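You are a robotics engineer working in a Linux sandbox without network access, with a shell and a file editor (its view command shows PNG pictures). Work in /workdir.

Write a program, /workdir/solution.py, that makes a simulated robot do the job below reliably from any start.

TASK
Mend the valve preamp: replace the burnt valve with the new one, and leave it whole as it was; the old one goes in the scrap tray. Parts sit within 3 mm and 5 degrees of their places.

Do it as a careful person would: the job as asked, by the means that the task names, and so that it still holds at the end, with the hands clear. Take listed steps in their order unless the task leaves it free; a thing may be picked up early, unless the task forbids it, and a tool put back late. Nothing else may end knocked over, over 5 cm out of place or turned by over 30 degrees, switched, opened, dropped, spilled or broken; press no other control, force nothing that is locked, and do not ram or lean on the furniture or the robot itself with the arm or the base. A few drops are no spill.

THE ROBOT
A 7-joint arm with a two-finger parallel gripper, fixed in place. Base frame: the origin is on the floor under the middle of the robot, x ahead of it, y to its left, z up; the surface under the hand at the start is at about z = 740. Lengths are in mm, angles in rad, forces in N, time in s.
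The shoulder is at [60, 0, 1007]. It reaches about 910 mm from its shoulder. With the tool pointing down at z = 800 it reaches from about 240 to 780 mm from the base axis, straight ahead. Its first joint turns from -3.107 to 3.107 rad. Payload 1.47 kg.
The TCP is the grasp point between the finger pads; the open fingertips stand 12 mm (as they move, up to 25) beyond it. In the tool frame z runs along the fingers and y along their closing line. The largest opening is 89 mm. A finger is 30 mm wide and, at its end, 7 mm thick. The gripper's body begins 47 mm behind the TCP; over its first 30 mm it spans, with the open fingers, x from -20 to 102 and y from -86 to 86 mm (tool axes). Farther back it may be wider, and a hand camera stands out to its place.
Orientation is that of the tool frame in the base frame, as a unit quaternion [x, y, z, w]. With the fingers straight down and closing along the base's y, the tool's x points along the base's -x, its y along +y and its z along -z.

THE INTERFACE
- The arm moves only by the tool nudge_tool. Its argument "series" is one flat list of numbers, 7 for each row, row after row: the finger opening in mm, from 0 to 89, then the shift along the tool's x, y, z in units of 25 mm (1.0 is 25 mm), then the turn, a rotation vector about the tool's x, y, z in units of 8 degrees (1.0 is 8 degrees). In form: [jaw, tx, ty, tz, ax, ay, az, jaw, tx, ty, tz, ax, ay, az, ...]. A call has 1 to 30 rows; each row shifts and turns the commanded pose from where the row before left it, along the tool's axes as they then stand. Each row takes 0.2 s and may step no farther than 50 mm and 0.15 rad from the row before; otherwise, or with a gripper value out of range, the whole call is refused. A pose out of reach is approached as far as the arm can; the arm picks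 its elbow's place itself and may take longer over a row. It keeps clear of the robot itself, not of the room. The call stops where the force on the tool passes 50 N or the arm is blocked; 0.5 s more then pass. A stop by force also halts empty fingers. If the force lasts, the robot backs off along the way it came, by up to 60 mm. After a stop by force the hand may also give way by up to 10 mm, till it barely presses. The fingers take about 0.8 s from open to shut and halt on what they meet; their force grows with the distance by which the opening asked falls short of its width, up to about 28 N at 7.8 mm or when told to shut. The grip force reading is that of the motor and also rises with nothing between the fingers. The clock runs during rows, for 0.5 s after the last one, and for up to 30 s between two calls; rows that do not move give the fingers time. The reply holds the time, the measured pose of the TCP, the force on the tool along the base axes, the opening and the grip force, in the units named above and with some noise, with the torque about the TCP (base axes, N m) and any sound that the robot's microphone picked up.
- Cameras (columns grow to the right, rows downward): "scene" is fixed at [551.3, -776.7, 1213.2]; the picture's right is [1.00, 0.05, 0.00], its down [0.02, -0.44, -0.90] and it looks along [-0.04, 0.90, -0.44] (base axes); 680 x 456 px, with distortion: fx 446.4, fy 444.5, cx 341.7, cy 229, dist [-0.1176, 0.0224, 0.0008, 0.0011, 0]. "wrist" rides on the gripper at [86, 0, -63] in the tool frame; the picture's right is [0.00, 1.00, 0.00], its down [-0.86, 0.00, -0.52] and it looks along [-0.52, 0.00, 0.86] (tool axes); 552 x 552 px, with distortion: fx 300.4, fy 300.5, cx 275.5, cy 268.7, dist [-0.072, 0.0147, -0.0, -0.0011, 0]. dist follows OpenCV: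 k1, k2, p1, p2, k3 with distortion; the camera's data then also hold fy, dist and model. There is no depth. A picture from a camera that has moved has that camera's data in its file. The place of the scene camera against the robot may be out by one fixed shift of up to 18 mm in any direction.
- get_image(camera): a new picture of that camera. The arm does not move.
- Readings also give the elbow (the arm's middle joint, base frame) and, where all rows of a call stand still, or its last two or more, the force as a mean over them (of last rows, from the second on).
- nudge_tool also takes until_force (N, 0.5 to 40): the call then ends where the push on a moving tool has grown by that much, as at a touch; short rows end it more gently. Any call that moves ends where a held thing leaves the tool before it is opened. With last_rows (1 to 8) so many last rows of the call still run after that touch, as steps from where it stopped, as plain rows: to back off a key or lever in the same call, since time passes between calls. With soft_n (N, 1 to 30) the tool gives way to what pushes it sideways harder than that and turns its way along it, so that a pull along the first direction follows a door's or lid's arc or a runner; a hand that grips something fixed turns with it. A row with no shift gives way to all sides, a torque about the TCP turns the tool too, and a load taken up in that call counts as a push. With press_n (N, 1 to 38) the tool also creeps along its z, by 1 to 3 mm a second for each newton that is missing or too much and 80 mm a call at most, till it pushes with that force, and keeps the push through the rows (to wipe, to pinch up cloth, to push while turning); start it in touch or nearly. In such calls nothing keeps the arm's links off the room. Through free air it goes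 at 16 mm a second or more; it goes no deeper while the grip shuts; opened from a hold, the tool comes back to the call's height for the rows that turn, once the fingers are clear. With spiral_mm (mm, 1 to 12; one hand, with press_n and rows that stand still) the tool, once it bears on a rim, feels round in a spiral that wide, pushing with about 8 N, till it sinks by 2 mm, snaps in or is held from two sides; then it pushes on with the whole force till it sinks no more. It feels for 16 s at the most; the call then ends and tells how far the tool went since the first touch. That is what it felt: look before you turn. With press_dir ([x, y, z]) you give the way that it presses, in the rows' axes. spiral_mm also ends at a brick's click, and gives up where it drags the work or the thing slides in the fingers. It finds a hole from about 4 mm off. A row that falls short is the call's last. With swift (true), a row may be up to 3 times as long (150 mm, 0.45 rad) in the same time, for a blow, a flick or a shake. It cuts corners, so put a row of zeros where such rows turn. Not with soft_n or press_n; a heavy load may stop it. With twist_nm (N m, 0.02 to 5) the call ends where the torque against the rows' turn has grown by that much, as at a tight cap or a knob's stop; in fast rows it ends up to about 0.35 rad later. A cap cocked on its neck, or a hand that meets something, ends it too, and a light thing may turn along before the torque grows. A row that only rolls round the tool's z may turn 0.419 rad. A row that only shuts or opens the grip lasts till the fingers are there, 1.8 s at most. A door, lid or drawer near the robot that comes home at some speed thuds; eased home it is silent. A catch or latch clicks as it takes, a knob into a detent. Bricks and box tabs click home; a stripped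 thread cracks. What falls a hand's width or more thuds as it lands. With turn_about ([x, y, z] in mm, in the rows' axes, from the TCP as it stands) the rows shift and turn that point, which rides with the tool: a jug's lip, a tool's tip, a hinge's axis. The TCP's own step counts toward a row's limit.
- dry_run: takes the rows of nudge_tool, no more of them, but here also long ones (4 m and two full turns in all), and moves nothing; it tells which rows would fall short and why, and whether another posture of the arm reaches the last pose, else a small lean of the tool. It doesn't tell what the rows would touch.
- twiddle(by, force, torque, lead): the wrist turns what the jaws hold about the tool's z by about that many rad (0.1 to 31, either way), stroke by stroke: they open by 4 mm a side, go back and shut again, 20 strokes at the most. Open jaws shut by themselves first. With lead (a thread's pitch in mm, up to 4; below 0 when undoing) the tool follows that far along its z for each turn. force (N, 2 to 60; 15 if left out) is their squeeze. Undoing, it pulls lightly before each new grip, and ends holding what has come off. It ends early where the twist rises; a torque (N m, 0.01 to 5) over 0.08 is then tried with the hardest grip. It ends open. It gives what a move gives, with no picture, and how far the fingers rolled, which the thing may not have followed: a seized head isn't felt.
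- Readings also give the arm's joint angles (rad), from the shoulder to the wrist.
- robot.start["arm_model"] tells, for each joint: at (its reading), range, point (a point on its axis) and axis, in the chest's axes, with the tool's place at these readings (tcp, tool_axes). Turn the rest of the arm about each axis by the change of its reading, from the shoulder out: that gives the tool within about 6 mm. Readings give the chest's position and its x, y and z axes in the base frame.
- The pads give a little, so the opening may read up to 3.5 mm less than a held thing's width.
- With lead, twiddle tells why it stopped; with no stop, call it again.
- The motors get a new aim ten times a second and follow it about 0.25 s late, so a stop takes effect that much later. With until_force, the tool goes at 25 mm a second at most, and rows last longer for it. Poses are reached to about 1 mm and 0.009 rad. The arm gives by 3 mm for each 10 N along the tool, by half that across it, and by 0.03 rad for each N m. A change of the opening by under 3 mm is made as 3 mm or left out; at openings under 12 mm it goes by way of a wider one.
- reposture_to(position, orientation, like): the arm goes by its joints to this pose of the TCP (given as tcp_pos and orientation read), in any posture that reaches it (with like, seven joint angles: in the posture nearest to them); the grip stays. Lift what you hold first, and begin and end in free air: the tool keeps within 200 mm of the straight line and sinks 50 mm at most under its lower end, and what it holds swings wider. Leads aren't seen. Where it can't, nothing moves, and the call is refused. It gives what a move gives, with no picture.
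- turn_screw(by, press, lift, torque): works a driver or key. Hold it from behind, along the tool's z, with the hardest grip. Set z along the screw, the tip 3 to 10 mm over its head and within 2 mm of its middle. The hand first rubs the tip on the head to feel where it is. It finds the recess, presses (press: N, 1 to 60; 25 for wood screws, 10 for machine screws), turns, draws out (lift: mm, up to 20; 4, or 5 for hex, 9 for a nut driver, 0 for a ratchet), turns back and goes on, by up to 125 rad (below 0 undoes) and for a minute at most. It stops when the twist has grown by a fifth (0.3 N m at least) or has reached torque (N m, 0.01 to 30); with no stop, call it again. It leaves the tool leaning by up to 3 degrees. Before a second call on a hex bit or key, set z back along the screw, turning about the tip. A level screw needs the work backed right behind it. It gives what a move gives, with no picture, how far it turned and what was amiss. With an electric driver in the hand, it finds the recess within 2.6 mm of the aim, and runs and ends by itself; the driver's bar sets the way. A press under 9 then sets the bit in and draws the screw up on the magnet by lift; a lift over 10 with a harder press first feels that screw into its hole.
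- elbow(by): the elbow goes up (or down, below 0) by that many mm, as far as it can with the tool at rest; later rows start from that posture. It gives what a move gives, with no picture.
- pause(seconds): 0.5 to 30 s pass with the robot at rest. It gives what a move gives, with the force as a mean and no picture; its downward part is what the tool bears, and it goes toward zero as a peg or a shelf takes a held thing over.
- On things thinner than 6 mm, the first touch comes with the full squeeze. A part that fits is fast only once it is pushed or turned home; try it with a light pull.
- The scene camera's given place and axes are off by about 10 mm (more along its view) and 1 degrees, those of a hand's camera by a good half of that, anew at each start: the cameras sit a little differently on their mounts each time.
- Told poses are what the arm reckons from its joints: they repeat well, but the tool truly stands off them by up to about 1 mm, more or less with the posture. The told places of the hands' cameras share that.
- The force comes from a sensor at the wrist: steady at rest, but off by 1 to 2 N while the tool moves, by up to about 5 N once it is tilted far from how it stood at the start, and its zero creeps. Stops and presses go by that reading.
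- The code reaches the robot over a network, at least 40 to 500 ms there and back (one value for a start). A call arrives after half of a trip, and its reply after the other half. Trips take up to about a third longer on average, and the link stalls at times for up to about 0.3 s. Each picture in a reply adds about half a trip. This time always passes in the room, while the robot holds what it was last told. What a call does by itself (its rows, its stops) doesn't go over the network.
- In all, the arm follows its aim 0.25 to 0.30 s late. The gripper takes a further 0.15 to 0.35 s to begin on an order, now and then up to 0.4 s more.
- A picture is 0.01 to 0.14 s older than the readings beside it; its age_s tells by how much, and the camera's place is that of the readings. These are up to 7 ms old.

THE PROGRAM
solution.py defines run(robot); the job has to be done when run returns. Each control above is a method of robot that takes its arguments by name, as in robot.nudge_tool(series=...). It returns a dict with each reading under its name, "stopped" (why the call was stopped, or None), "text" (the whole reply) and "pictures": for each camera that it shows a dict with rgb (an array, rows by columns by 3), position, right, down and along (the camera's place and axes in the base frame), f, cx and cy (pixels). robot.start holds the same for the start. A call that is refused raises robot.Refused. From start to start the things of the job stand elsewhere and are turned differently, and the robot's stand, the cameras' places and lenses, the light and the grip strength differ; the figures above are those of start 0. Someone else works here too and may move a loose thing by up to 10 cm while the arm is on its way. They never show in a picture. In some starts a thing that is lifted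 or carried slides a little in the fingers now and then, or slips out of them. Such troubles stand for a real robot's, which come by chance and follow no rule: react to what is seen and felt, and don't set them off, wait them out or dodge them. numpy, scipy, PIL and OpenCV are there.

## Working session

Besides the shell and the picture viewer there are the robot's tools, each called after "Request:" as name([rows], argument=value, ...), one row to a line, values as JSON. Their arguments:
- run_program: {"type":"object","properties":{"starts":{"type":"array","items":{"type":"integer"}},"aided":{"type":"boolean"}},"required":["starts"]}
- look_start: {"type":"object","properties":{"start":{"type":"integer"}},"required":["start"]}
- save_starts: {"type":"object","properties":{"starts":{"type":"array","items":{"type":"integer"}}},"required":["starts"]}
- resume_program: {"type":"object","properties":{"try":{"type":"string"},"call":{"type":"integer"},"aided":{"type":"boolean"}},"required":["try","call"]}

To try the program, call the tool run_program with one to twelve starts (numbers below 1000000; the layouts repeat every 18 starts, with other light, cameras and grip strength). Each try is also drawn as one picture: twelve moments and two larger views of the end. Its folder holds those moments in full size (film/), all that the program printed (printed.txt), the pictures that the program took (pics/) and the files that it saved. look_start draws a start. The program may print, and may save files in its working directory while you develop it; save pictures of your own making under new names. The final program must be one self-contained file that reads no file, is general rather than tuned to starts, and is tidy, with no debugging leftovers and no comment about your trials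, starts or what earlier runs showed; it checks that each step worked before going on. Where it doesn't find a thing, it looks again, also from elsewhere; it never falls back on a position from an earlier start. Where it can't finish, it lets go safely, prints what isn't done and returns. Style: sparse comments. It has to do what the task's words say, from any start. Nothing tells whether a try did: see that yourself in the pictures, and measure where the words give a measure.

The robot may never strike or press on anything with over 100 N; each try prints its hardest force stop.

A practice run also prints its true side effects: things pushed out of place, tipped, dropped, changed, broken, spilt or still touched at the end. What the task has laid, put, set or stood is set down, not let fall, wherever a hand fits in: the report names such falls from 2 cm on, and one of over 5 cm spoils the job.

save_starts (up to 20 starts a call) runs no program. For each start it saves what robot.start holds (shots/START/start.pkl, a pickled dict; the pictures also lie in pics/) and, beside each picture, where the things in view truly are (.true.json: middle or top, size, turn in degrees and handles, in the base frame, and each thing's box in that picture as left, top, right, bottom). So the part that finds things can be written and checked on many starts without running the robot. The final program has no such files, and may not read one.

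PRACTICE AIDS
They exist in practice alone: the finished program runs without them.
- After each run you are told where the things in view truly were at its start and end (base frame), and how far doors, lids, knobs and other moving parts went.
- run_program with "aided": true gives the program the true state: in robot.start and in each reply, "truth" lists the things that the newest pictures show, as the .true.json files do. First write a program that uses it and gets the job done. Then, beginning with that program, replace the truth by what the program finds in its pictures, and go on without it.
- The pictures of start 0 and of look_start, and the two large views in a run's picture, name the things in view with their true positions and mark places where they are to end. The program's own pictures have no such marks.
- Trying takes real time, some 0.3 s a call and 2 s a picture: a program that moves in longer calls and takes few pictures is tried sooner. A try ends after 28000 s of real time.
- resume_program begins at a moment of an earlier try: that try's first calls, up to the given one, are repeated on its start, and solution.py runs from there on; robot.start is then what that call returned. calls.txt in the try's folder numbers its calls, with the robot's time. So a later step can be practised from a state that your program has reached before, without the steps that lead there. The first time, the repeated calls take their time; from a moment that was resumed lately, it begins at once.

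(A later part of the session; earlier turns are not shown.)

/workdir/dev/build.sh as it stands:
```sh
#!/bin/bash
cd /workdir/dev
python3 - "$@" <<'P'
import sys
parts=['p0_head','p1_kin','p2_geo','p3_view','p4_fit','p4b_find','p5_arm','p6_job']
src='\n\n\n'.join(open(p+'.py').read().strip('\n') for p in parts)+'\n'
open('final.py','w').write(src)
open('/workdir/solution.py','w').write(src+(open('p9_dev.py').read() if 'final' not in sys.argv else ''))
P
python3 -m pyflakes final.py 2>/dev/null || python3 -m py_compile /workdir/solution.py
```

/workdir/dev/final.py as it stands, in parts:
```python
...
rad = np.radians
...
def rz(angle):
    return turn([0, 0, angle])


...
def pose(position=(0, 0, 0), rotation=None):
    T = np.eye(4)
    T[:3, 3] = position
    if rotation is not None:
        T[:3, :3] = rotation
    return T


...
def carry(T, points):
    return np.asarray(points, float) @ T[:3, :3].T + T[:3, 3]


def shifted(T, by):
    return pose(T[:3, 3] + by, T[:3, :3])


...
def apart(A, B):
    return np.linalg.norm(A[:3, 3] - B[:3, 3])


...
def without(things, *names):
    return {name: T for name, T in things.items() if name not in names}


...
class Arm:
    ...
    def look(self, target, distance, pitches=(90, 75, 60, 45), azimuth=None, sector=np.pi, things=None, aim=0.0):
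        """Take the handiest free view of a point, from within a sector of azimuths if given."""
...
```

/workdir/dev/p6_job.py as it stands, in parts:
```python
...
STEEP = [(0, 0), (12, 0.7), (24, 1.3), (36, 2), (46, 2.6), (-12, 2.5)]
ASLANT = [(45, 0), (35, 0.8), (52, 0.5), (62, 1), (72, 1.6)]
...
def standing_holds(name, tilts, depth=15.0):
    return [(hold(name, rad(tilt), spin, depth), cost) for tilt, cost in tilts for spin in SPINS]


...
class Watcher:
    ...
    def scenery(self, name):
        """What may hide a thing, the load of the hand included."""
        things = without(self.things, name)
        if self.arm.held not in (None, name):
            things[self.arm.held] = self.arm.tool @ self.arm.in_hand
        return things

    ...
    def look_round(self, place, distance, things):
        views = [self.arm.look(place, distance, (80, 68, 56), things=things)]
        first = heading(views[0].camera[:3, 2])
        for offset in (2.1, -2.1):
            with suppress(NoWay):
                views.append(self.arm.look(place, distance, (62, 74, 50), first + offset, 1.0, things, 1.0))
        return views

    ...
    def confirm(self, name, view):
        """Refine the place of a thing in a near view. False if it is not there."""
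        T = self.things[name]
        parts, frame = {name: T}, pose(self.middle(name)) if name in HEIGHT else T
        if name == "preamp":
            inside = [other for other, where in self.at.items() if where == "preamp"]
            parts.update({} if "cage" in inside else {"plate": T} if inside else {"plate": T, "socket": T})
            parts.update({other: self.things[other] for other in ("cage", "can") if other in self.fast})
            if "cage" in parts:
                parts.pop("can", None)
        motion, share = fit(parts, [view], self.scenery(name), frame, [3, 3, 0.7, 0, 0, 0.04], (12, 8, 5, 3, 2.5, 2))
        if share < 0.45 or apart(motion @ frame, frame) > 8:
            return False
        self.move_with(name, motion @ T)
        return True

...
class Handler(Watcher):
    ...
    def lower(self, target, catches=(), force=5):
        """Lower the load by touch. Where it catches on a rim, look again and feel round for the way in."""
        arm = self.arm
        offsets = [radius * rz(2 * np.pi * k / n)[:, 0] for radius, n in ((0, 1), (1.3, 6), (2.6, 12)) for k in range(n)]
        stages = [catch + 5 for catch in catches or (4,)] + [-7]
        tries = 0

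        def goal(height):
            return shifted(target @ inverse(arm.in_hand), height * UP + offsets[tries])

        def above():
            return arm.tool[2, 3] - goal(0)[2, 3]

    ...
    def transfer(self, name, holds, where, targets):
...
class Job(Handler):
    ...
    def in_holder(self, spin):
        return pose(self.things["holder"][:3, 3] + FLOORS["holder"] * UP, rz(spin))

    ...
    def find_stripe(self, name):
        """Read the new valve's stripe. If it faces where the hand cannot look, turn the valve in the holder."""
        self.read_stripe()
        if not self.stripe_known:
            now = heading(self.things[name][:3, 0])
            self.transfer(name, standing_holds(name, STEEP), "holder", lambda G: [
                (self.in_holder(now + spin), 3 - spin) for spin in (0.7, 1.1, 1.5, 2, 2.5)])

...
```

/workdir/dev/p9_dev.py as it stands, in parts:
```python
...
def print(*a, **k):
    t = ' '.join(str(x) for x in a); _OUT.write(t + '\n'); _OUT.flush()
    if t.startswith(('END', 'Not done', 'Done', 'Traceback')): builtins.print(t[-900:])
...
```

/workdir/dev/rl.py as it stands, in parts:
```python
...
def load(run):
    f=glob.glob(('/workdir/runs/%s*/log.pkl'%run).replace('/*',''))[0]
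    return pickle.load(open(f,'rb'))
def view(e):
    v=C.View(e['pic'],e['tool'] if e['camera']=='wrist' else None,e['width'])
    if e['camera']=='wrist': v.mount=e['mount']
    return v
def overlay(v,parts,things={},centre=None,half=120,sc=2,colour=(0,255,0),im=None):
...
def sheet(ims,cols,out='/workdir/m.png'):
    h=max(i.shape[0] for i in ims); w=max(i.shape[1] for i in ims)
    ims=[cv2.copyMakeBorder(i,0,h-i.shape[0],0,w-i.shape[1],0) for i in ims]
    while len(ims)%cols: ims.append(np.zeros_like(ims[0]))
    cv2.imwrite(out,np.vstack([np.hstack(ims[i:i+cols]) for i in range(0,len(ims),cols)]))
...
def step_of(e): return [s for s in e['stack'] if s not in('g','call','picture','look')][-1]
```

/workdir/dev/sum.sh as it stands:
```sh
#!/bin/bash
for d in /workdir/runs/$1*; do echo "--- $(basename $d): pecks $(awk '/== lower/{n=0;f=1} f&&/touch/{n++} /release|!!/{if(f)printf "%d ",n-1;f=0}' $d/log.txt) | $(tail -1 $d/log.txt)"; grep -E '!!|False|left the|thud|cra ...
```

Request:
run_program(starts=[19,23,28,29,30,32,33,34], aided=true)

```text
start 19: the program ran to its end; ended at 475 s after 280 calls; force stops 0; side effects: none; picture: runs/020_start19/film.png
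truly, at the start (base frame, mm): valve preamp middle [396.0, 313.0, 792.0], turned -37.0 degrees; new valve middle [478.0, 117.0, 755.0], turned 38.0 degrees; shield can middle [349.0, 334.0, 843.0], turned -37.0 degrees; guard cage middle [349.0, 334.0, 855.0], turned -37.0 degrees; scrap tray top [471.0, -36.0, 744.0], turned -97.0 degrees
truly, at the end (base frame, mm): valve preamp middle [396.0, 313.0, 792.0], turned -37.0 degrees; shield can middle [349.0, 334.0, 843.0], turned -37.0 degrees; guard cage middle [349.0, 334.0, 855.0], turned -37.0 degrees; burnt valve middle [465.0, -36.0, 759.0], turned 4.0 degrees; scrap tray top [471.0, -36.0, 744.0], turned -97.0 degrees; valve holder middle [592.0, 367.0, 751.0], turned -90.0 degrees
END t=475 calls 280 pics 42 cpu 45

start 23: the program ran to its end; ended at 400 s after 263 calls; force stops 0; side effects: none; picture: runs/020_start23/film.png
truly, at the start (base frame, mm): valve preamp middle [239.0, 589.0, 792.0], turned -41.0 degrees; new valve middle [436.0, 493.0, 755.0], turned -103.0 degrees; shield can middle [194.0, 613.0, 843.0], turned -41.0 degrees; guard cage middle [194.0, 613.0, 855.0], turned -41.0 degrees; scrap tray top [559.0, 354.0, 744.0], turned -58.0 degrees
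truly, at the end (base frame, mm): valve preamp middle [239.0, 589.0, 792.0], turned -41.0 degrees; shield can middle [194.0, 613.0, 843.0], turned -41.0 degrees; guard cage middle [194.0, 613.0, 855.0], turned -41.0 degrees; burnt valve middle [559.0, 356.0, 759.0], turned 24.0 degrees; scrap tray top [559.0, 354.0, 744.0], turned -58.0 degrees; valve holder middle [368.0, 679.0, 751.0], turned -45.0 degrees
END t=400 calls 262 pics 38 cpu 38

start 28: the program ran to its end; ended at 444 s after 273 calls; force stops 0; side effects: none; picture: runs/020_start28/film.png
truly, at the start (base frame, mm): valve preamp middle [212.0, 458.0, 792.0], turned -49.0 degrees; new valve middle [343.0, 699.0, 755.0], turned 67.0 degrees; shield can middle [170.0, 488.0, 843.0], turned -49.0 degrees; guard cage middle [170.0, 488.0, 855.0], turned -49.0 degrees; scrap tray top [594.0, 355.0, 744.0], turned -14.0 degrees; scrap tray middle [594.0, 355.0, 752.0], turned -14.0 degrees
truly, at the end (base frame, mm): valve preamp middle [212.0, 458.0, 792.0], turned -49.0 degrees; shield can middle [170.0, 488.0, 843.0], turned -50.0 degrees; guard cage middle [170.0, 488.0, 855.0], turned -49.0 degrees; burnt valve middle [593.0, 356.0, 759.0], turned 74.0 degrees; scrap tray top [594.0, 355.0, 744.0], turned -14.0 degrees; valve holder middle [256.0, 657.0, 751.0], turned -82.0 degrees
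END t=444 calls 273 pics 41 cpu 37

start 29: the program ran to its end; ended at 542 s after 291 calls; force stops 0; side effects: none; picture: runs/020_start29/film.png
truly, at the start (base frame, mm): valve preamp middle [316.0, 364.0, 792.0], turned -37.0 degrees; new valve middle [213.0, 495.0, 755.0], turned -141.0 degrees; shield can middle [269.0, 385.0, 843.0], turned -37.0 degrees; guard cage middle [269.0, 385.0, 855.0], turned -37.0 degrees; scrap tray top [595.0, 256.0, 744.0], turned -42.0 degrees; scrap tray middle [595.0, 256.0, 752.0], turned -42.0 degrees; preamp leaflet middle [563.0, 680.0, 873.0], turned -42.0 degrees
truly, at the end (base frame, mm): valve preamp middle [316.0, 364.0, 792.0], turned -37.0 degrees; shield can middle [269.0, 385.0, 843.0], turned -37.0 degrees; guard cage middle [269.0, 385.0, 855.0], turned -37.0 degrees; burnt valve middle [596.0, 252.0, 759.0], turned 58.0 degrees; scrap tray top [595.0, 256.0, 744.0], turned -42.0 degrees; valve holder middle [262.0, 643.0, 751.0], turned -45.0 degrees
END t=542 calls 290 pics 48 cpu 50

start 30: the program ran to its end; ended at 455 s after 316 calls; force stops 0; side effects: none; picture: runs/020_start30/film.png
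truly, at the start (base frame, mm): valve preamp middle [210.0, 522.0, 792.0], turned -57.0 degrees; new valve middle [132.0, 757.0, 756.0], turned -35.0 degrees; shield can middle [172.0, 558.0, 843.0], turned -57.0 degrees; guard cage middle [172.0, 558.0, 855.0], turned -57.0 degrees; scrap tray top [429.0, 386.0, 744.0], turned -60.0 degrees; scrap tray middle [429.0, 386.0, 752.0], turned -60.0 degrees
truly, at the end (base frame, mm): valve preamp middle [210.0, 522.0, 792.0], turned -57.0 degrees; shield can middle [172.0, 558.0, 843.0], turned -61.0 degrees; guard cage middle [172.0, 558.0, 855.0], turned -57.0 degrees; burnt valve middle [432.0, 388.0, 759.0], turned -161.0 degrees; scrap tray top [429.0, 386.0, 744.0], turned -60.0 degrees; valve holder middle [227.0, 750.0, 751.0], turned -45.0 degrees; scrap tray middle [429.0, 386.0, 752.0], turned -60.0 degrees
END t=455 calls 316 pics 49 cpu 44

start 32: the program ran to its end; ended at 388 s after 256 calls; force stops 0; side effects: none; picture: runs/020_start32/film.png
truly, at the start (base frame, mm): valve preamp middle [497.0, 275.0, 792.0], turned -37.0 degrees; new valve middle [343.0, 386.0, 755.0], turned 137.0 degrees; shield can middle [450.0, 296.0, 843.0], turned -37.0 degrees; guard cage middle [450.0, 296.0, 855.0], turned -37.0 degrees; scrap tray top [730.0, 343.0, 744.0], turned -41.0 degrees
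truly, at the end (base frame, mm): valve preamp middle [497.0, 275.0, 792.0], turned -37.0 degrees; shield can middle [450.0, 296.0, 843.0], turned -37.0 degrees; guard cage middle [450.0, 296.0, 855.0], turned -37.0 degrees; burnt valve middle [729.0, 342.0, 759.0], turned -130.0 degrees; scrap tray top [730.0, 343.0, 744.0], turned -41.0 degrees; scrap tray middle [730.0, 343.0, 752.0], turned -41.0 degrees
END t=388 calls 256 pics 40 cpu 40

start 33: the program ran to its end; ended at 319 s after 217 calls; force stops 0; side effects: none; picture: runs/020_start33/film.png
truly, at the start (base frame, mm): valve preamp middle [196.0, 579.0, 792.0], turned -42.0 degrees; new valve middle [278.0, 712.0, 755.0], turned -111.0 degrees; shield can middle [151.0, 604.0, 843.0], turned -42.0 degrees; guard cage middle [151.0, 604.0, 855.0], turned -42.0 degrees; scrap tray top [383.0, 405.0, 744.0], turned -29.0 degrees; scrap tray middle [383.0, 405.0, 752.0], turned -29.0 degrees
truly, at the end (base frame, mm): valve preamp middle [196.0, 580.0, 792.0], turned -42.0 degrees; new valve middle [263.0, 795.0, 788.0], turned -157.0 degrees; shield can middle [80.0, 500.0, 783.0], turned -43.0 degrees; guard cage middle [568.0, 227.0, 801.0], turned -43.0 degrees; burnt valve middle [382.0, 404.0, 759.0], turned -121.0 degrees; scrap tray top [383.0, 405.0, 744.0], turned -29.0 degrees; valve holder middle [261.0, 796.0, 751.0], turned -69.0 degrees; preamp leaflet middle [611.0, 772.0, 873.0], turned -63.0 degrees
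Not done: the new valve is not in its place; the can is not in its place; the cage is not in its place (no free place to look from).
END t=319 calls 217 pics 44 cpu 38

start 34: the program ran to its end; ended at 415 s after 259 calls; force stops 0; side effects: none; picture: runs/020_start34/film.png
truly, at the start (base frame, mm): valve preamp middle [537.0, 168.0, 792.0], turned -84.0 degrees; new valve middle [729.0, 84.0, 755.0], turned 155.0 degrees; shield can middle [520.0, 217.0, 843.0], turned -84.0 degrees; guard cage middle [520.0, 217.0, 855.0], turned -84.0 degrees; scrap tray top [562.0, -61.0, 744.0], turned -168.0 degrees; scrap tray middle [562.0, -61.0, 752.0], turned -168.0 degrees
truly, at the end (base frame, mm): valve preamp middle [537.0, 168.0, 792.0], turned -84.0 degrees; shield can middle [520.0, 217.0, 843.0], turned -84.0 degrees; guard cage middle [520.0, 217.0, 855.0], turned -84.0 degrees; burnt valve middle [558.0, -61.0, 759.0], turned 7.0 degrees; scrap tray top [562.0, -61.0, 744.0], turned -168.0 degrees; valve holder middle [690.0, 170.0, 751.0], turned -90.0 degrees; scrap tray middle [562.0, -61.0, 752.0], turned -168.0 degrees
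END t=415 calls 259 pics 42 cpu 45
```

```bash
cd /workdir; dev/sum.sh 020 170 8; grep -v 'picture #' runs/020_start33/log.txt | sed -n '/scrap(old/,$p' | cut -c1-190 | head -70
```

```text
--- 020_start19: pecks 2 0 0 0 0 0 0 0  | END t=475 calls 280 pics 42 cpu 45
--- 020_start23: pecks 0 0 0 0 0 0 0 0  | END t=400 calls 262 pics 38 cpu 38
   !! plan(new valve,holder): the hand cannot take the new valve to the holder
--- 020_start28: pecks 4 0 0 0 0 0 0  | END t=444 calls 273 pics 41 cpu 37
--- 020_start29: pecks 0 0 0 0 -1 0 0 0 0  | END t=542 calls 290 pics 48 cpu 50
   !! plan(new valve,holder): the hand cannot take the new valve to the holder
   !! lower(): nothing bears the old valve
--- 020_start30: pecks 0 2 0 0 0 0 4 0  | END t=455 calls 316 pics 49 cpu 44
   !! plan(new valve,holder): the hand cannot take the new valve to the holder
   confirm(cage) False share 0.14 moved [0. 0. 0.] 0.0 [0.0s]
   !! pick(cage): the cage was not where it had been
--- 020_start32: pecks 0 0 0 0 0 0 0 0  | END t=388 calls 256 pics 40 cpu 40
   !! plan(new valve,holder): the hand cannot take the new valve to the holder
--- 020_start33: pecks 0 2 0 0 0  | END t=319 calls 217 pics 44 cpu 38
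   !! plan(new valve,holder): the hand cannot take the new valve to the holder
   !! find_stripe(new valve): the hand cannot take the new valve to the holder
   !! locate(new valve): no free place to look from
--- 020_start34: pecks 0 0 0 0 0 0 0 0  | END t=415 calls 259 pics 42 cpu 45
   !! plan(new valve,holder): the hand cannot take the new valve to the holder
   !! lower(): the cage has left the hand
== scrap(old valve) t=186 call 127
   plan(old valve,tray) tilt 45 spin -135 target [356.4 417.7 760.4] yaw -120.5 tilt 91.7 [0.7s]
== pick(old valve) t=186 call 127
   confirm(preamp) True share 0.89 moved [-1.1  0.6 -0.2] -0.0 [0.0s]
      [137] nudge_tool [132.9 605.  880.4] F [ 0.1 -1.5  2.1] w 28.3 heard pop | 
   plan(old valve,tray) tilt 45 spin -135 target [356.4 417.7 760.4] yaw -120.5 tilt 91.7 [0.1s]
   follow() share 0.82 (first 0.75) moved [ 1.5  2.4 -0.2] rot [0. 0. 0.] middle [379.  406.4 802.1] | truth [379.0, 406.0, 804.0] yaw -120.0 tilt 92 [0.7s]
   confirm(tray) True share 0.75 moved [ 2.6 -1.1 -0.1] -0.0 [0.0s]
== lower() t=212 call 143
      [151] nudge_tool [403.1 392.5 776.8] F [ 1.3 -0.8  0.2] w 28.3 heard None | stopped in row 8: touch; the commanded pose now li
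   confirm(old valve) True share 0.56 moved [ 0.3  0.7 -0.2] 0.2 [0.0s]
   release(tray) old valve [359.4 417.3 760.2] yaw -120.4 tilt 91.7 [0.1s]
== find_stripe(new valve) t=225 call 154
   confirm(holder) True share 0.56 moved [-2.6 -3.8 -0.2] 0.2 [0.0s]
   confirm(new valve) True share 0.61 moved [ 0.3 -0.4 -0.2] 0.0 [0.0s]
   stripe 4.7 contrast 0.02
   confirm(holder) True share 1.00 moved [ 2.6  3.4 -0.2] -0.1 [0.0s]
   confirm(new valve) True share 0.91 moved [-0.6  1.3 -0.5] 0.0 [0.0s]
   stripe -5.6 contrast -0.00
   !! plan(new valve,holder): the hand cannot take the new valve to the holder
   !! find_stripe(new valve): the hand cannot take the new valve to the holder
== recover(new valve) t=236 call 160
== locate(new valve) t=239 call 162
== relocate(holder) t=239 call 162
   search(holder) 0.96 1.00 [261.7 796.3] 21 | truth [261.0, 796.0, 751.0] yaw -69.0 tilt 0 [0.2s]
   !! locate(new valve): no free place to look from
   !! recover(new valve): no free place to look from
== recover(new valve) t=242 call 164
== locate(new valve) t=246 call 166
== relocate(holder) t=246 call 166
   search(holder) 0.96 1.00 [261.3 796.3] 21 | truth [261.0, 796.0, 751.0] yaw -69.0 tilt 0 [0.2s]
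   !! locate(new valve): no free place to look from
   !! recover(new valve): no free place to look from
== recover(new valve) t=247 call 168
== locate(new valve) t=252 call 170
== relocate(holder) t=252 call 170
   search(holder) 0.96 1.00 [261.1 796.2] 21 | truth [261.0, 796.0, 751.0] yaw -69.0 tilt 0 [0.2s]
   !! locate(new valve): no free place to look from
   !! recover(new valve): no free place to look from
== recover(new valve) t=253 call 172
== locate(new valve) t=257 call 174
== relocate(holder) t=257 call 174
   search(holder) 0.96 1.00 [261.6 796.3] 21 | truth [261.0, 796.0, 751.0] yaw -69.0 tilt 0 [0.2s]
   !! locate(new valve): no free place to look from
   !! recover(new valve): no free place to look from
== recover(new valve) t=259 call 176
== locate(new valve) t=263 call 178
== relocate(holder) t=263 call 178
   search(holder) 0.96 1.00 [261.2 795.8] 21 | truth [261.0, 796.0, 751.0] yaw -69.0 tilt 0 [0.2s]
   !! locate(new valve): no free place to look from
   !! recover(new valve): no free place to look from
== recover(new valve) t=264 call 180
== locate(new valve) t=269 call 182
== relocate(holder) t=269 call 182
   search(holder) 0.96 1.00 [261.3 796.4] 21 | truth [261.0, 796.0, 751.0] yaw -69.0 tilt 0 [0.2s]
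   !! locate(new valve): no free place to look from
   !! recover(new valve): no free place to look from
== recover(new valve) t=270 call 184
== locate(new valve) t=275 call 186
== relocate(holder) t=275 call 186
   search(holder) 0.96 1.00 [261.6 796.3] 21 | truth [261.0, 796.0, 751.0] yaw -69.0 tilt 0 [0.2s]
   !! locate(new valve): no free place to look from
   !! recover(new valve): no free place to look from
== recover(new valve) t=276 call 188
== locate(new valve) t=280 call 190
== relocate(holder) t=280 call 190
   search(holder) 0.96 1.00 [261.3 796.2] 21 | truth [261.0, 796.0, 751.0] yaw -69.0 tilt 0 [0.2s]
   !! locate(new valve): no free place to look from
   !! recover(new valve): no free place to look from
== recover(new valve) t=282 call 192
```

```bash
cd /workdir; for s in 29 30 34; do echo "--- $s"; grep -B9 -A16 -m1 -E '!! lower|confirm\(cage\) False' runs/020_start$s/log.txt | cut -c1-200; done; grep -B2 'share 0.56 moved \[-2.6' runs/020_start33/log.txt
```

```text
--- 29
== pick(old valve) t=277 call 143
      [147] picture #33
   confirm(preamp) True share 0.93 moved [ 0.7 -0.2 -0.2] 0.1 [0.0s]
      [152] nudge_tool [263.8 400.8 880.6] F [ 0.2  0.2 -0.9] w 28.3 heard pop | 
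   plan(old valve,tray) tilt 45 spin 150 target [576.5 269.4 760.4] yaw 51.1 tilt 91.7 [0.1s]
      [158] picture #34
   follow() share 0.78 (first 0.55) moved [ 5.7 -3.3  0.2] rot [-0.3 -0.5  0. ] middle [595.5 252.6 798.2] | truth [596.0, 252.0, 803.0] yaw 44.0 tilt 88 [0.7s]
   confirm(tray) True share 0.86 moved [-0.1  2.2 -0.1] -0.2 [0.0s]
== lower() t=306 call 158
   !! lower(): nothing bears the old valve
   !! scrap(old valve): nothing bears the old valve
== recover(old valve) t=322 call 168
== scrap(old valve) t=325 call 169
   plan(old valve,tray) tilt 44 spin 150 target [576.5 271.6 760.3] yaw 50.9 tilt 91.7 [0.2s]
      [171] picture #35
   follow() share 0.80 (first 0.80) moved [-0.1  0.1  0.2] rot [-0. -0.  0.] middle [595.8 254.3 805. ] | truth [596.0, 254.0, 809.0] yaw 45.0 tilt 88 [0.7s]
   confirm(tray) True share 0.86 moved [-0.1  0.1 -0.1] 0.2 [0.0s]
== lower() t=326 call 171
      [180] nudge_tool [614.  237.3 778.9] F [0.1 0.6 0.6] w 28.1 heard None | stopped in row 9: touch; the commanded pose now li
      [183] picture #36
   confirm(old valve) True share 0.62 moved [ 2.2 -1.6 -0.1] -0.3 [0.0s]
   release(tray) old valve [578.4 270.  760.2] yaw 50.8 tilt 91.7 [0.0s]
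== find_stripe(new valve) t=346 call 183
      [187] picture #37
   confirm(holder) True share 1.00 moved [-0.   0.1 -0.1] -0.1 [0.0s]
   confirm(new valve) True share 0.84 moved [ 1.4  0.2 -0.1] 0.0 [0.0s]
--- 30
   confirm(can) True share 0.97 moved [-0.8  0.4  0.3] -0.0 [0.0s]
   release(preamp) can [172.7 558.6 800.4] yaw -57.1 tilt 0.0 [0.0s]
== push_home(can) t=361 call 257
      [263] nudge_tool [173.6 558.4 912.7] F [0.2 0.7 0.9] w 20.0 heard None | stopped in row 5: touch; the commanded pose now li
      [264] nudge_tool [173.6 558.5 911.6] F [0.7 1.1 3.1] w 20.0 heard snap | stopped in row 18: touch; the commanded pose now l
== put_in(cage) t=374 call 266
   plan(cage,preamp) tilt -0 spin 30 target [173.5 558.2 794.1] yaw -57.1 tilt 0.0 [0.5s]
== pick(cage) t=374 call 266
      [269] picture #39
   confirm(cage) False share 0.14 moved [0. 0. 0.] 0.0 [0.0s]
== locate(cage) t=378 call 269
      [271] picture #40
      [273] picture #41
      [275] picture #42
   best_rest(cage) starts 23 share 0.86 [499.8 168.7 740. ] yaw 32.4 tilt 0.1 middle [499.7 168.7 801. ] | truth [499.0, 168.0, 801.0] yaw -58.0 tilt 0 [1.8s]
   !! pick(cage): the cage was not where it had been
   !! put_in(cage): the cage was not where it had been
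== recover(cage) t=388 call 275
== locate(cage) t=395 call 277
      [279] picture #43
      [281] picture #44
      [283] picture #45
   best_rest(cage) starts 23 share 0.87 [499.6 168.4 740.1] yaw 32.2 tilt 0.3 middle [499.6 168.7 801.1] | truth [499.0, 168.0, 801.0] yaw -58.0 tilt 0 [1.7s]
== put_in(cage) t=404 call 283
   plan(cage,preamp) tilt -0 spin -150 target [173.5 558.2 794.1] yaw -57.1 tilt 0.0 [0.6s]
== pick(cage) t=404 call 283
--- 34
== pick(cage) t=131 call 78
      [82] picture #20
   confirm(preamp) True share 0.84 moved [0.  0.3 0.3] -0.2 [0.0s]
      [87] nudge_tool [520.8 217.9 939.2] F [ 0.   0.2 -1.4] w 25.6 heard pop | 
   plan(cage,table) tilt -0 spin 120 target [ 520. -308.  740.] yaw -84.2 tilt 0.0 [0.1s]
      [91] picture #21
   follow() share 0.86 (first 0.86) moved [-0.5  0.5  0.7] rot [0.2 0.1 0.1] middle [ 519.5 -307.9  846. ] | truth [519.0, -308.0, 846.0] yaw -84.0 tilt 0 [0.0s]
== lower() t=152 call 91
      [93] nudge_tool [ 520.1 -308.1  886.7] F [-1.1  0.6  2.2] w 0.0 heard None | stopped in row 10: touch; the commanded pose now l
   !! lower(): the cage has left the hand
   !! park(cage): the cage has left the hand
== recover(cage) t=156 call 93
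== locate(cage) t=161 call 95
      [97] picture #22
      [99] picture #23
      [101] picture #24
   best_rest(cage) starts 25 share 0.89 [ 521.  -309.7  739.5] yaw -169.2 tilt 0.3 middle [ 520.8 -309.5  800.5] | truth [521.0, -309.0, 801.0] yaw -79.0 tilt 0 [1.5s]
== park(can) t=170 call 101
   plan(can,table) tilt -0 spin 0 target [472. 380. 740.] yaw -84.5 tilt 0.0 [2.9s]
== pick(can) t=170 call 101
      [106] picture #25
   confirm(preamp) True share 0.82 moved [ 0.1 -0.  -0.4] 0.1 [0.0s]
      [111] nudge_tool [521.  217.7 891.1] F [ 0.   0.1 -0.3] w 40.7 heard pop | 
   plan(can,table) tilt 0 spin -0 target [472. 380. 740.] yaw -84.5 tilt 0.0 [0.1s]
      [116] picture #26
   follow() share 0.89 (first 0.89) moved [-0.1  0.1 -0.3] rot [ 0. -0. -0.] middle [471.8 380.1 827.8] | truth [471.0, 379.0, 829.0] yaw -84.0 tilt 0 [0.0s]
== find_stripe(new valve) t=225 call 154
      [157] picture #28
   confirm(holder) True share 0.56 moved [-2.6 -3.8 -0.2] 0.2 [0.0s]
```

```bash
cd /workdir; grep -v 'picture #' runs/020_start30/log.txt | grep -E -A22 '== (park|put_in)\(can' | cut -c1-175 | grep -v '^==' ; grep -E 'release\(table\)' runs/020_start30/log.txt
```

```text
   plan(can,table) tilt -0 spin 30 target [-48. 620. 740.] yaw -56.8 tilt 0.0 [3.1s]
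   confirm(preamp) True share 0.98 moved [-0.1 -0.  -0.3] -0.1 [0.0s]
      [124] nudge_tool [172.6 558.1 891.4] F [ 0.   0.3 -0.1] w 40.4 heard pop | 
   plan(can,table) tilt -0 spin 30 target [-48. 620. 740.] yaw -56.8 tilt 0.0 [0.1s]
   follow() share 0.95 (first 0.13) moved [-1.9 -0.8 -8.1] rot [-0.3  0.4  0. ] middle [-48.3 621.2 819.8] | truth [-48.0, 621.0, 820.0] yaw -61.0 tilt 1 [0.5s]
      [133] nudge_tool [-46.7 619.2 823.7] F [-0.1  0.4  0.7] w 40.4 heard None | stopped in row 8: touch; the commanded pose now li
   confirm(can) True share 0.97 moved [ 1.2 -0.2 -0.2] 0.0 [0.0s]
   release(table) can [-46.8 619.8 739.8] yaw -56.8 tilt 0.0 [0.0s]
   plan(old valve,tray) tilt 45 spin -165 target [413.2 410.2 760.4] yaw -156.5 tilt 91.7 [0.8s]
   confirm(preamp) True share 0.74 moved [-0.2 -0.6  0.1] 0.1 [0.0s]
      [146] nudge_tool [159.4 568.7 880.5] F [ 0.3  0.5 -0.2] w 28.4 heard pop | 
   plan(old valve,tray) tilt 45 spin -165 target [413.2 410.2 760.4] yaw -156.6 tilt 91.7 [0.1s]
   follow() share 0.85 (first 0.85) moved [0.7 0.3 0. ] rot [ 0.  -0.1  0. ] middle [426.4 387.5 802.7] | truth [426.0, 387.0, 803.0] yaw -157.0 tilt 92 [0.0s]
   confirm(tray) True share 0.93 moved [ 2.1 -0.8 -0.4] -0.2 [0.0s]
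      [158] nudge_tool [440.4 366.1 775.7] F [0.2 0.2 1. ] w 28.0 heard None | stopped in row 9: touch; the commanded pose now li
   confirm(old valve) True share 0.75 moved [ 4.   1.5 -0.1] -1.0 [0.0s]
   release(tray) old valve [419.3 411.  759.9] yaw -157.7 tilt 91.7 [0.0s]
--
   plan(can,preamp) tilt -0 spin 30 target [173.4 557.7 799.9] yaw -56.8 tilt 0.0 [0.5s]
   confirm(can) True share 0.98 moved [ 0.   0.1 -0.1] -0.0 [0.0s]
   plan(can,preamp) tilt 0 spin 30 target [173.4 557.7 799.9] yaw -56.8 tilt 0.0 [0.0s]
   follow() share 0.77 (first 0.77) moved [-0.4  0.   0.2] rot [ 0. -0.  0.] middle [173.7 558.4 952. ] | truth [174.0, 558.0, 952.0] yaw -61.0 tilt 0 [0.6s]
   confirm(preamp) True share 0.99 moved [0.1 0.5 0.2] -0.4 [0.0s]
      [228] nudge_tool [173.4 558.7 890.3] F [0.5 0.3 1.4] w 40.0 heard None | stopped in row 7: touch; the commanded pose now li
   follow() share 0.90 (first 0.90) moved [-0.3  0.   0.2] rot [0. 0. 0.] middle [173.2 558.7 862.2] | truth [173.0, 558.0, 862.0] yaw -61.0 tilt 0 [0.0s]
      [236] nudge_tool [174.9 557.8 890.3] F [-0.3  0.1  1.4] w 40.0 heard None | stopped in row 6: touch; the commanded pose now li
      [243] nudge_tool [174.4 559.1 890.4] F [0.1 0.8 0.7] w 40.0 heard None | stopped in row 6: touch; the commanded pose now li
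      [246] nudge_tool [173.  559.3 890.4] F [0.4 0.8 0.7] w 40.0 heard None | stopped in row 6: touch; the commanded pose now li
   follow() share 0.89 (first 0.89) moved [0.2 0.2 0. ] rot [ 0.  0. -0.] middle [172.9 559.1 861.7] | truth [173.0, 559.0, 862.0] yaw -61.0 tilt 0 [0.0s]
      [254] nudge_tool [172.5 558.1 876.8] F [0.2 0.5 1.4] w 40.0 heard None | stopped in row 13: touch; the commanded pose now l
   confirm(can) True share 0.97 moved [-0.8  0.4  0.3] -0.0 [0.0s]
   release(preamp) can [172.7 558.6 800.4] yaw -57.1 tilt 0.0 [0.0s]
      [263] nudge_tool [173.6 558.4 912.7] F [0.2 0.7 0.9] w 20.0 heard None | stopped in row 5: touch; the commanded pose now li
      [264] nudge_tool [173.6 558.5 911.6] F [0.7 1.1 3.1] w 20.0 heard snap | stopped in row 18: touch; the commanded pose now l
   plan(cage,preamp) tilt -0 spin 30 target [173.5 558.2 794.1] yaw -57.1 tilt 0.0 [0.5s]
   release(table) new valve [580.8 206.4 756.2] yaw -8.7 tilt 91.7 [0.0s]
   release(table) cage [584.3 180.8 740.2] yaw -56.8 tilt 0.0 [0.0s]
   release(table) can [-46.8 619.8 739.8] yaw -56.8 tilt 0.0 [0.0s]
```

```bash
cd /workdir; rm -f m.png; python3 dev/rl.py 020_start33/ 2 1.3 28 29
```

```text
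(no output)
```

View /workdir/m.png

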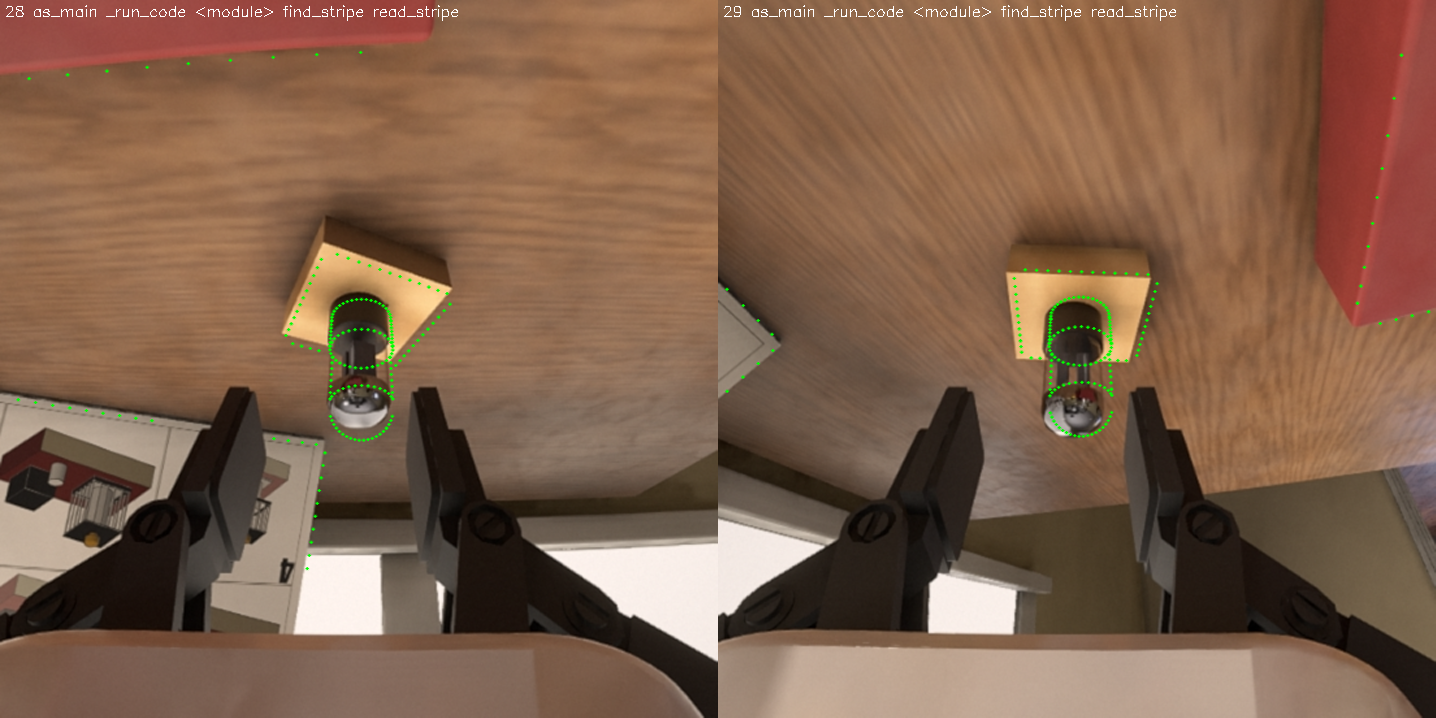

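```bash
cd /workdir; rm -f m.png; python3 - <<'P'
import sys; sys.path.insert(0,'dev')
from rl import *
ims=[]
for run in ('020_start30/','020_start19/'):
    L=load(run)
    for i,e in enumerate(L):
        if 'can' in e['things'] and e['at']['can']=='table' and ('release' in e['stack'] or 'pick' in e['stack']):
            v=view(e); c=C.carry(e['things']['can'],[0,0,50])
            if np.linalg.norm(c-v.eye)<250 and len(ims)<4: ims.append(overlay(v,{},centre=c,half=110,sc=2))
    for i,e in enumerate(L):
        if 'cage' in e['things'] and e['at']['cage']=='table' and ('inspect' in e['stack']) and len(ims)<8:
            v=view(e); c=C.carry(e['things']['cage'],[0,0,50])
            if np.linalg.norm(c-v.eye)<400: ims.append(overlay(v,{},centre=c,half=110,sc=2))
sheet(ims[:8],4)
P
```

```text
(no output)
```

View /workdir/m.png

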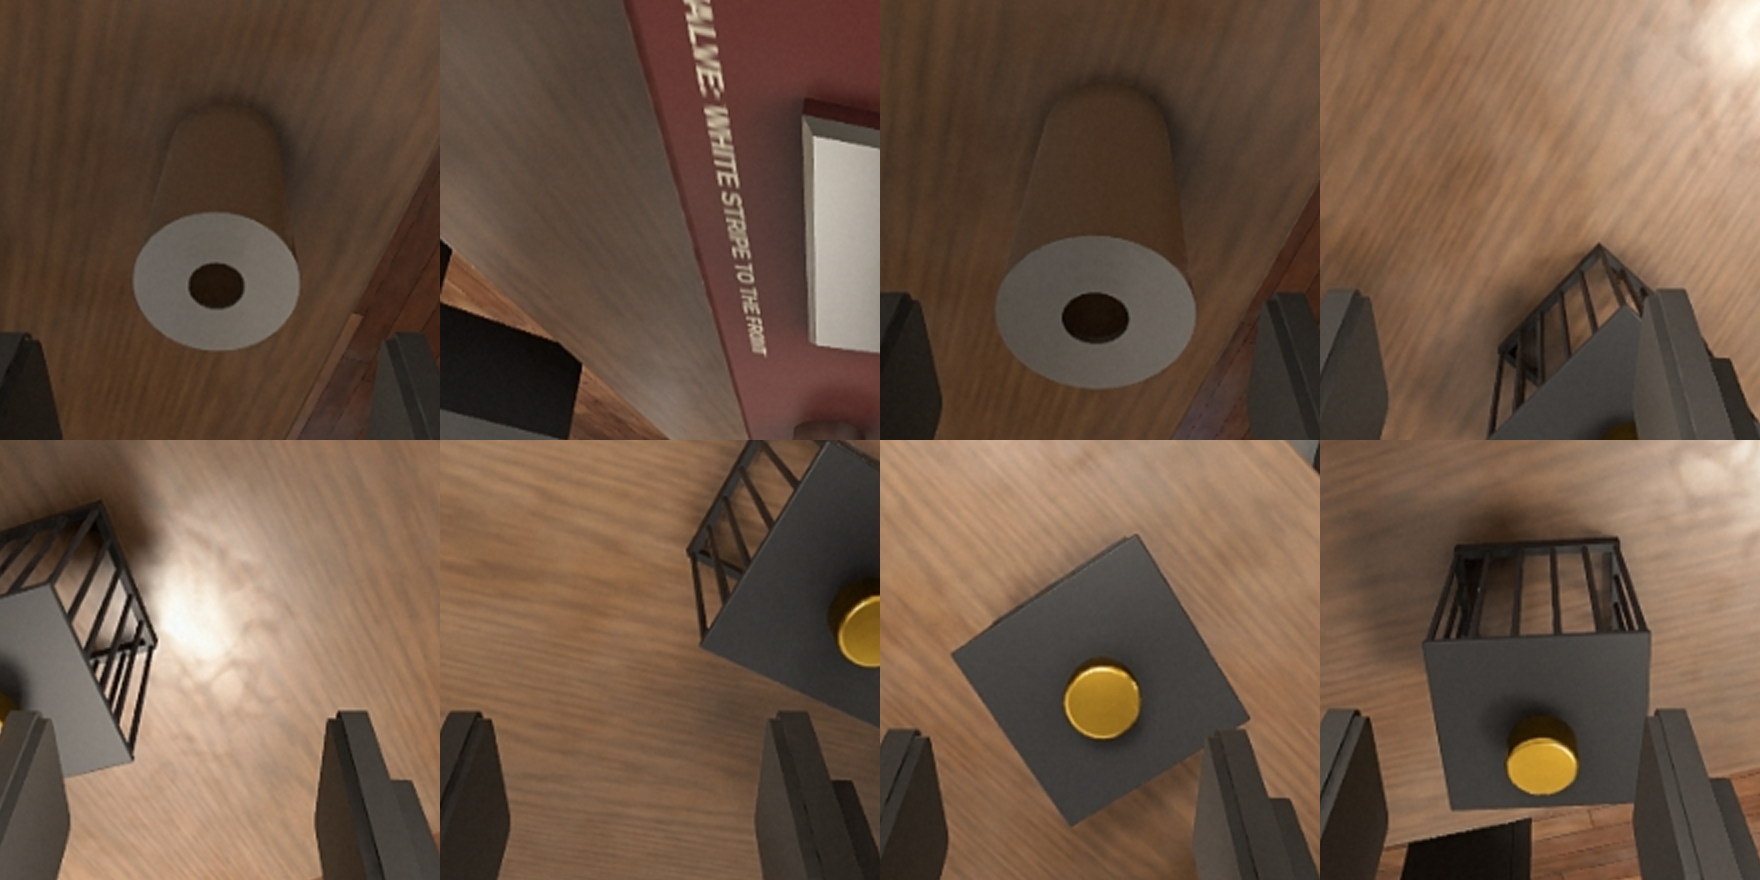

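```bash
cd /workdir; python3 - <<'P'
s=open('dev/p6_job.py').read()
old=s[s.index("        motion, share = fit(parts, [view], self.scenery(name), frame, [3, 3, 0.7"):s.index("        if share < 0.45 or apart(motion @ frame")]
new='''        slack, tried = [3, 3, 0.7, 0, 0, 0.04], []
        for shift in [np.zeros(3)] + [4 * rz(k * np.pi / 3)[:, 0] for k in range(6)]:
            motion, share = fit({part: shifted(P, shift) for part, P in parts.items()}, [view], self.scenery(name),
                                shifted(frame, shift), slack, (7, 5, 3, 2.5, 2) if tried else (12, 8, 5, 3, 2.5, 2))
            tried.append((motion @ pose(shift), share - 0.06 * bool(tried)))
            if share > 0.8:
                break
        motion, share = max(tried, key=lambda t: t[1])
'''
s=s.replace(old,new)
s=s.replace("views = [self.arm.look(place, distance, (80, 68, 56), things=things)]","views = [self.arm.look(place, distance, (80, 68, 56, 44, 32), things=things)]")
s=s.replace("(62, 74, 50), first + offset, 1.0, things, 1.0)","(62, 74, 50, 38), first + offset, 1.5, things, 1.0)")
s=s.replace("""self.transfer(name, standing_holds(name, STEEP), "holder", lambda G: [
                (self.in_holder(now + spin), 3 - spin) for spin in (0.7, 1.1, 1.5, 2, 2.5)])""",
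"""self.transfer(name, standing_holds(name, STEEP + ASLANT[2:]), "holder", lambda G: [
                (self.in_holder(now + spin), -2 * spin) for spin in rad([30, 45, 60, 90, 120])])""")
s=s.replace("stages = [catch + 5 for catch in catches or (4,)] + [-7]","stages = [catch + 5 for catch in catches] + [-7] if catches else [9, -14]")
open('dev/p6_job.py','w').write(s)
P
dev/build.sh; cat > dev/t32.py <<'P'
"""confirm on logged pictures: compare to truth"""
from rl import *
import os
ST=pickle.load(open('/workdir/shots/0/start.pkl','rb'))
class R: start=ST
TN={'cage':'guard cage','can':'shield can','old valve':'burnt valve','new valve':'new valve','holder':'valve holder','tray':'scrap tray','preamp':'valve preamp'}
for d in sorted(glob.glob('/workdir/runs/%s_*'%sys.argv[1])):
    L=pickle.load(open(d+'/log.pkl','rb')); out=[]
    for i,e in enumerate(L):
        st=step_of(e)
        if st not in('read_stripe',): continue
        job=C.Job(R); job.things.update({n:T.copy() for n,T in e['things'].items()}); job.at=dict(e['at']); job.fast=set(e['fast'])
        v=view(e); sh=[]; f=C.fit
        def fit(*a,**k):
            r=f(*a,**k); sh.append(r[1]); return r
        C.fit=fit
        for n in ('holder','new valve'):
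            sh.clear(); b=job.things[n].copy(); ok=job.confirm(n,v); out.append('%s%d %.2f/%.2f %s'%(n[0],ok,sh[0],max(sh),np.round((job.things[n]-b)[:2,3],1)))
        C.fit=f
    print(os.path.basename(d),' | '.join(out))
P
cd dev; export OMP_NUM_THREADS=1; python3 t32.py 020
```

```text
020_start19 h1 1.00/1.00 [ 1.1 -0.2] | n1 0.87/0.87 [-0.8  0. ] | h1 1.00/1.00 [-1.2 -2.6] | n1 0.78/0.80 [ 0.1 -0.3] | h1 1.00/1.00 [-1.3 -2.5] | n1 0.77/0.78 [0.2 0.6]
020_start23 h1 1.00/1.00 [0.  0.1] | n1 0.90/0.90 [0.2 0.3] | h1 1.00/1.00 [-0.5 -0.5] | n1 0.75/0.77 [0.4 0.4]
020_start28 h1 1.00/1.00 [-0.5 -0.7] | n1 0.84/0.84 [1.  0.8] | h1 1.00/1.00 [-0.1  0.1] | n1 0.85/0.85 [-0.3 -0.1] | h1 1.00/1.00 [ 0.1 -0.4] | n1 0.90/0.90 [ 1.5 -0.3] | h1 1.00/1.00 [-0.3  0.5] | n1 0.77/0.77 [-1.4 -0.3] | h1 1.00/1.00 [-0.3 -0.6] | n1 0.72/0.75 [0.3 0.6]
020_start29 h1 1.00/1.00 [-0.   0.1] | n1 0.84/0.84 [1.4 0.2] | h1 1.00/1.00 [-0.3  0.1] | n1 0.70/0.70 [1.  0.5]
020_start30 h1 1.00/1.00 [0.3 0.6] | n1 0.95/0.95 [ 0.4 -0.9] | h1 1.00/1.00 [ 0.7 -0.7] | n1 0.78/0.82 [ 1.5 -0.1]
020_start32 h1 1.00/1.00 [0.6 0.6] | n1 0.90/0.90 [ 1.  -0.7] | h0 0.00/0.00 [0. 0.] | n1 0.71/0.73 [0.6 0.2]
020_start33 h1 0.56/0.56 [-2.6 -3.8] | n1 0.61/0.61 [ 0.3 -0.4] | h1 1.00/1.00 [2.6 3.4] | n1 0.91/0.91 [-0.6  1.3]
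020_start34 h1 1.00/1.00 [ 0.6 -0.7] | n1 0.87/0.87 [ 0.3 -0.3] | h1 1.00/1.00 [ 0.1 -1.1] | n1 0.87/0.87 [ 0.9 -0.5]
```

```bash
cd /workdir; grep -A32 '== find_stripe' runs/020_start32/log.txt | grep -v picture | cut -c1-150 | tail -22;  grep -E 'calibrate|search\(holder|confirm\(holder' runs/020_start33/log.txt | head -5; rm -f m.png; cd dev; python3 - <<'P'
from rl import *
L=load('020_start33/'); e=L[28]; v=view(e); T=e['things']['holder']; ims=[]
for sh in ([0,0,0],[-2.6,-3.8,0],[0,-6,0],[3,-6,0]):
    S=C.shifted(T,np.array(sh)); m,s=C.fit({'holder':S},[v],C.without(e['things'],'holder'),S,[3,3,.7,0,0,.04],(7,5,3,2.5,2)); print(s,(m@S-T)[:3,3])
    ims.append(overlay(v,{'holder':m@S},e['things'],centre=T[:3,3]+[0,0,23],half=90,sc=2.5))
sheet(ims,4); print(e['tool'],v.eye)
P
```

```text
      [182] nudge_tool [448.8 296.9 905.8] F [ 0.  -0.2  0.3] w 0.0 heard None | stopped in row 8: touch; the commanded pose now li
      [183] nudge_tool [452.1 298.6 904.7] F [-0.1 -0.7 -0.3] w 0.0 heard snap | stopped in row 16: touch; the commanded pose now l
== put_in(can) t=286 call 185
   plan(can,preamp) tilt -0 spin 0 target [448.7 296.9 799.9] yaw -37.4 tilt 0.0 [0.7s]
== pick(can) t=286 call 185
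   confirm(can) True share 0.97 moved [ 0.3 -0.  -0.7] -0.0 [0.0s]
   plan(can,preamp) tilt -0 spin -0 target [448.7 296.9 799.9] yaw -37.4 tilt 0.0 [0.0s]
   follow() share 0.81 (first 0.81) moved [-0.4 -0.2  0.4] rot [ 0.  0. -0.] middle [448.7 297.2 952.5] | truth [450.0, 297.0, 953.0] yaw -37.0 tilt 0
   confirm(preamp) True share 0.96 moved [-0.2 -0.9 -0.1] 0.2 [0.0s]
== lower() t=304 call 198
      [210] nudge_tool [449.1 296.2 875.9] F [-0.4 -0.3  0.6] w 41.0 heard None | stopped in row 12: touch; the commanded pose now l
   confirm(can) True share 0.94 moved [-0.2  1.   0.5] -0.0 [0.0s]
   release(preamp) can [448.3 297.  800.3] yaw -37.2 tilt 0.0 [0.1s]
== push_home(can) t=324 call 213
      [218] nudge_tool [448.6 296.3 912.1] F [-0.3 -0.1  0.8] w 20.3 heard None | stopped in row 6: touch; the commanded pose now li
      [219] nudge_tool [448.6 296.4 910.8] F [-0.1 -1.   0.7] w 19.1 heard snap | stopped in row 16: touch; the commanded pose now l
== put_in(cage) t=337 call 221
   plan(cage,preamp) tilt -0 spin 105 target [448.5 296.  793.8] yaw -37.2 tilt 0.0 [0.6s]
== pick(cage) t=337 call 221
   confirm(cage) True share 0.81 moved [-0.6 -0.2  0.2] -0.0 [0.0s]
   plan(cage,preamp) tilt -0 spin 105 target [448.5 296.  793.8] yaw -37.2 tilt 0.0 [0.0s]
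   follow() share 0.84 (first 0.84) moved [-0.8  0.4 -0.1] rot [0.1 0.  0.2] middle [448.2 296.5 975.4] | truth [449.0, 296.0, 975.0] yaw -37.0 tilt 0
   calibrate() share 0.86 mount [ 7.7  7.4 -5.5] [ 0.3  0.  -0. ] preamp [151.2 604.7 740. ] yaw -42.4 tilt 0.0 | truth [151.0, 604.0, 855.0] yaw -42.0 tilt 0 [1.3s]
   search(holder) 1.00 1.00 [260.6 796.1] 21 | truth [261.0, 796.0, 751.0] yaw -69.0 tilt 0 [1.7s]
   confirm(holder) True share 1.00 moved [ 0.6  0.2 -0.5] -0.0 [0.0s]
   confirm(holder) True share 0.56 moved [-2.6 -3.8 -0.2] 0.2 [0.0s]
   confirm(holder) True share 1.00 moved [ 2.6  3.4 -0.2] -0.1 [0.0s]
0.5581395348837209 [-2.6  -3.78 -0.18]
0.5581395348837209 [-2.72 -3.88 -0.01]
0.8009752982304662 [-1.68 -6.86  0.14]
0.7674366971505473 [-1.49 -7.01  0.02]
[[ -0.66  -0.71   0.26 230.7 ]
 [ -0.66   0.71   0.26 751.1 ]
 [ -0.36   0.    -0.93 869.7 ]
 [  0.     0.     0.     1.  ]] [153.03 684.28 904.9 ]
```

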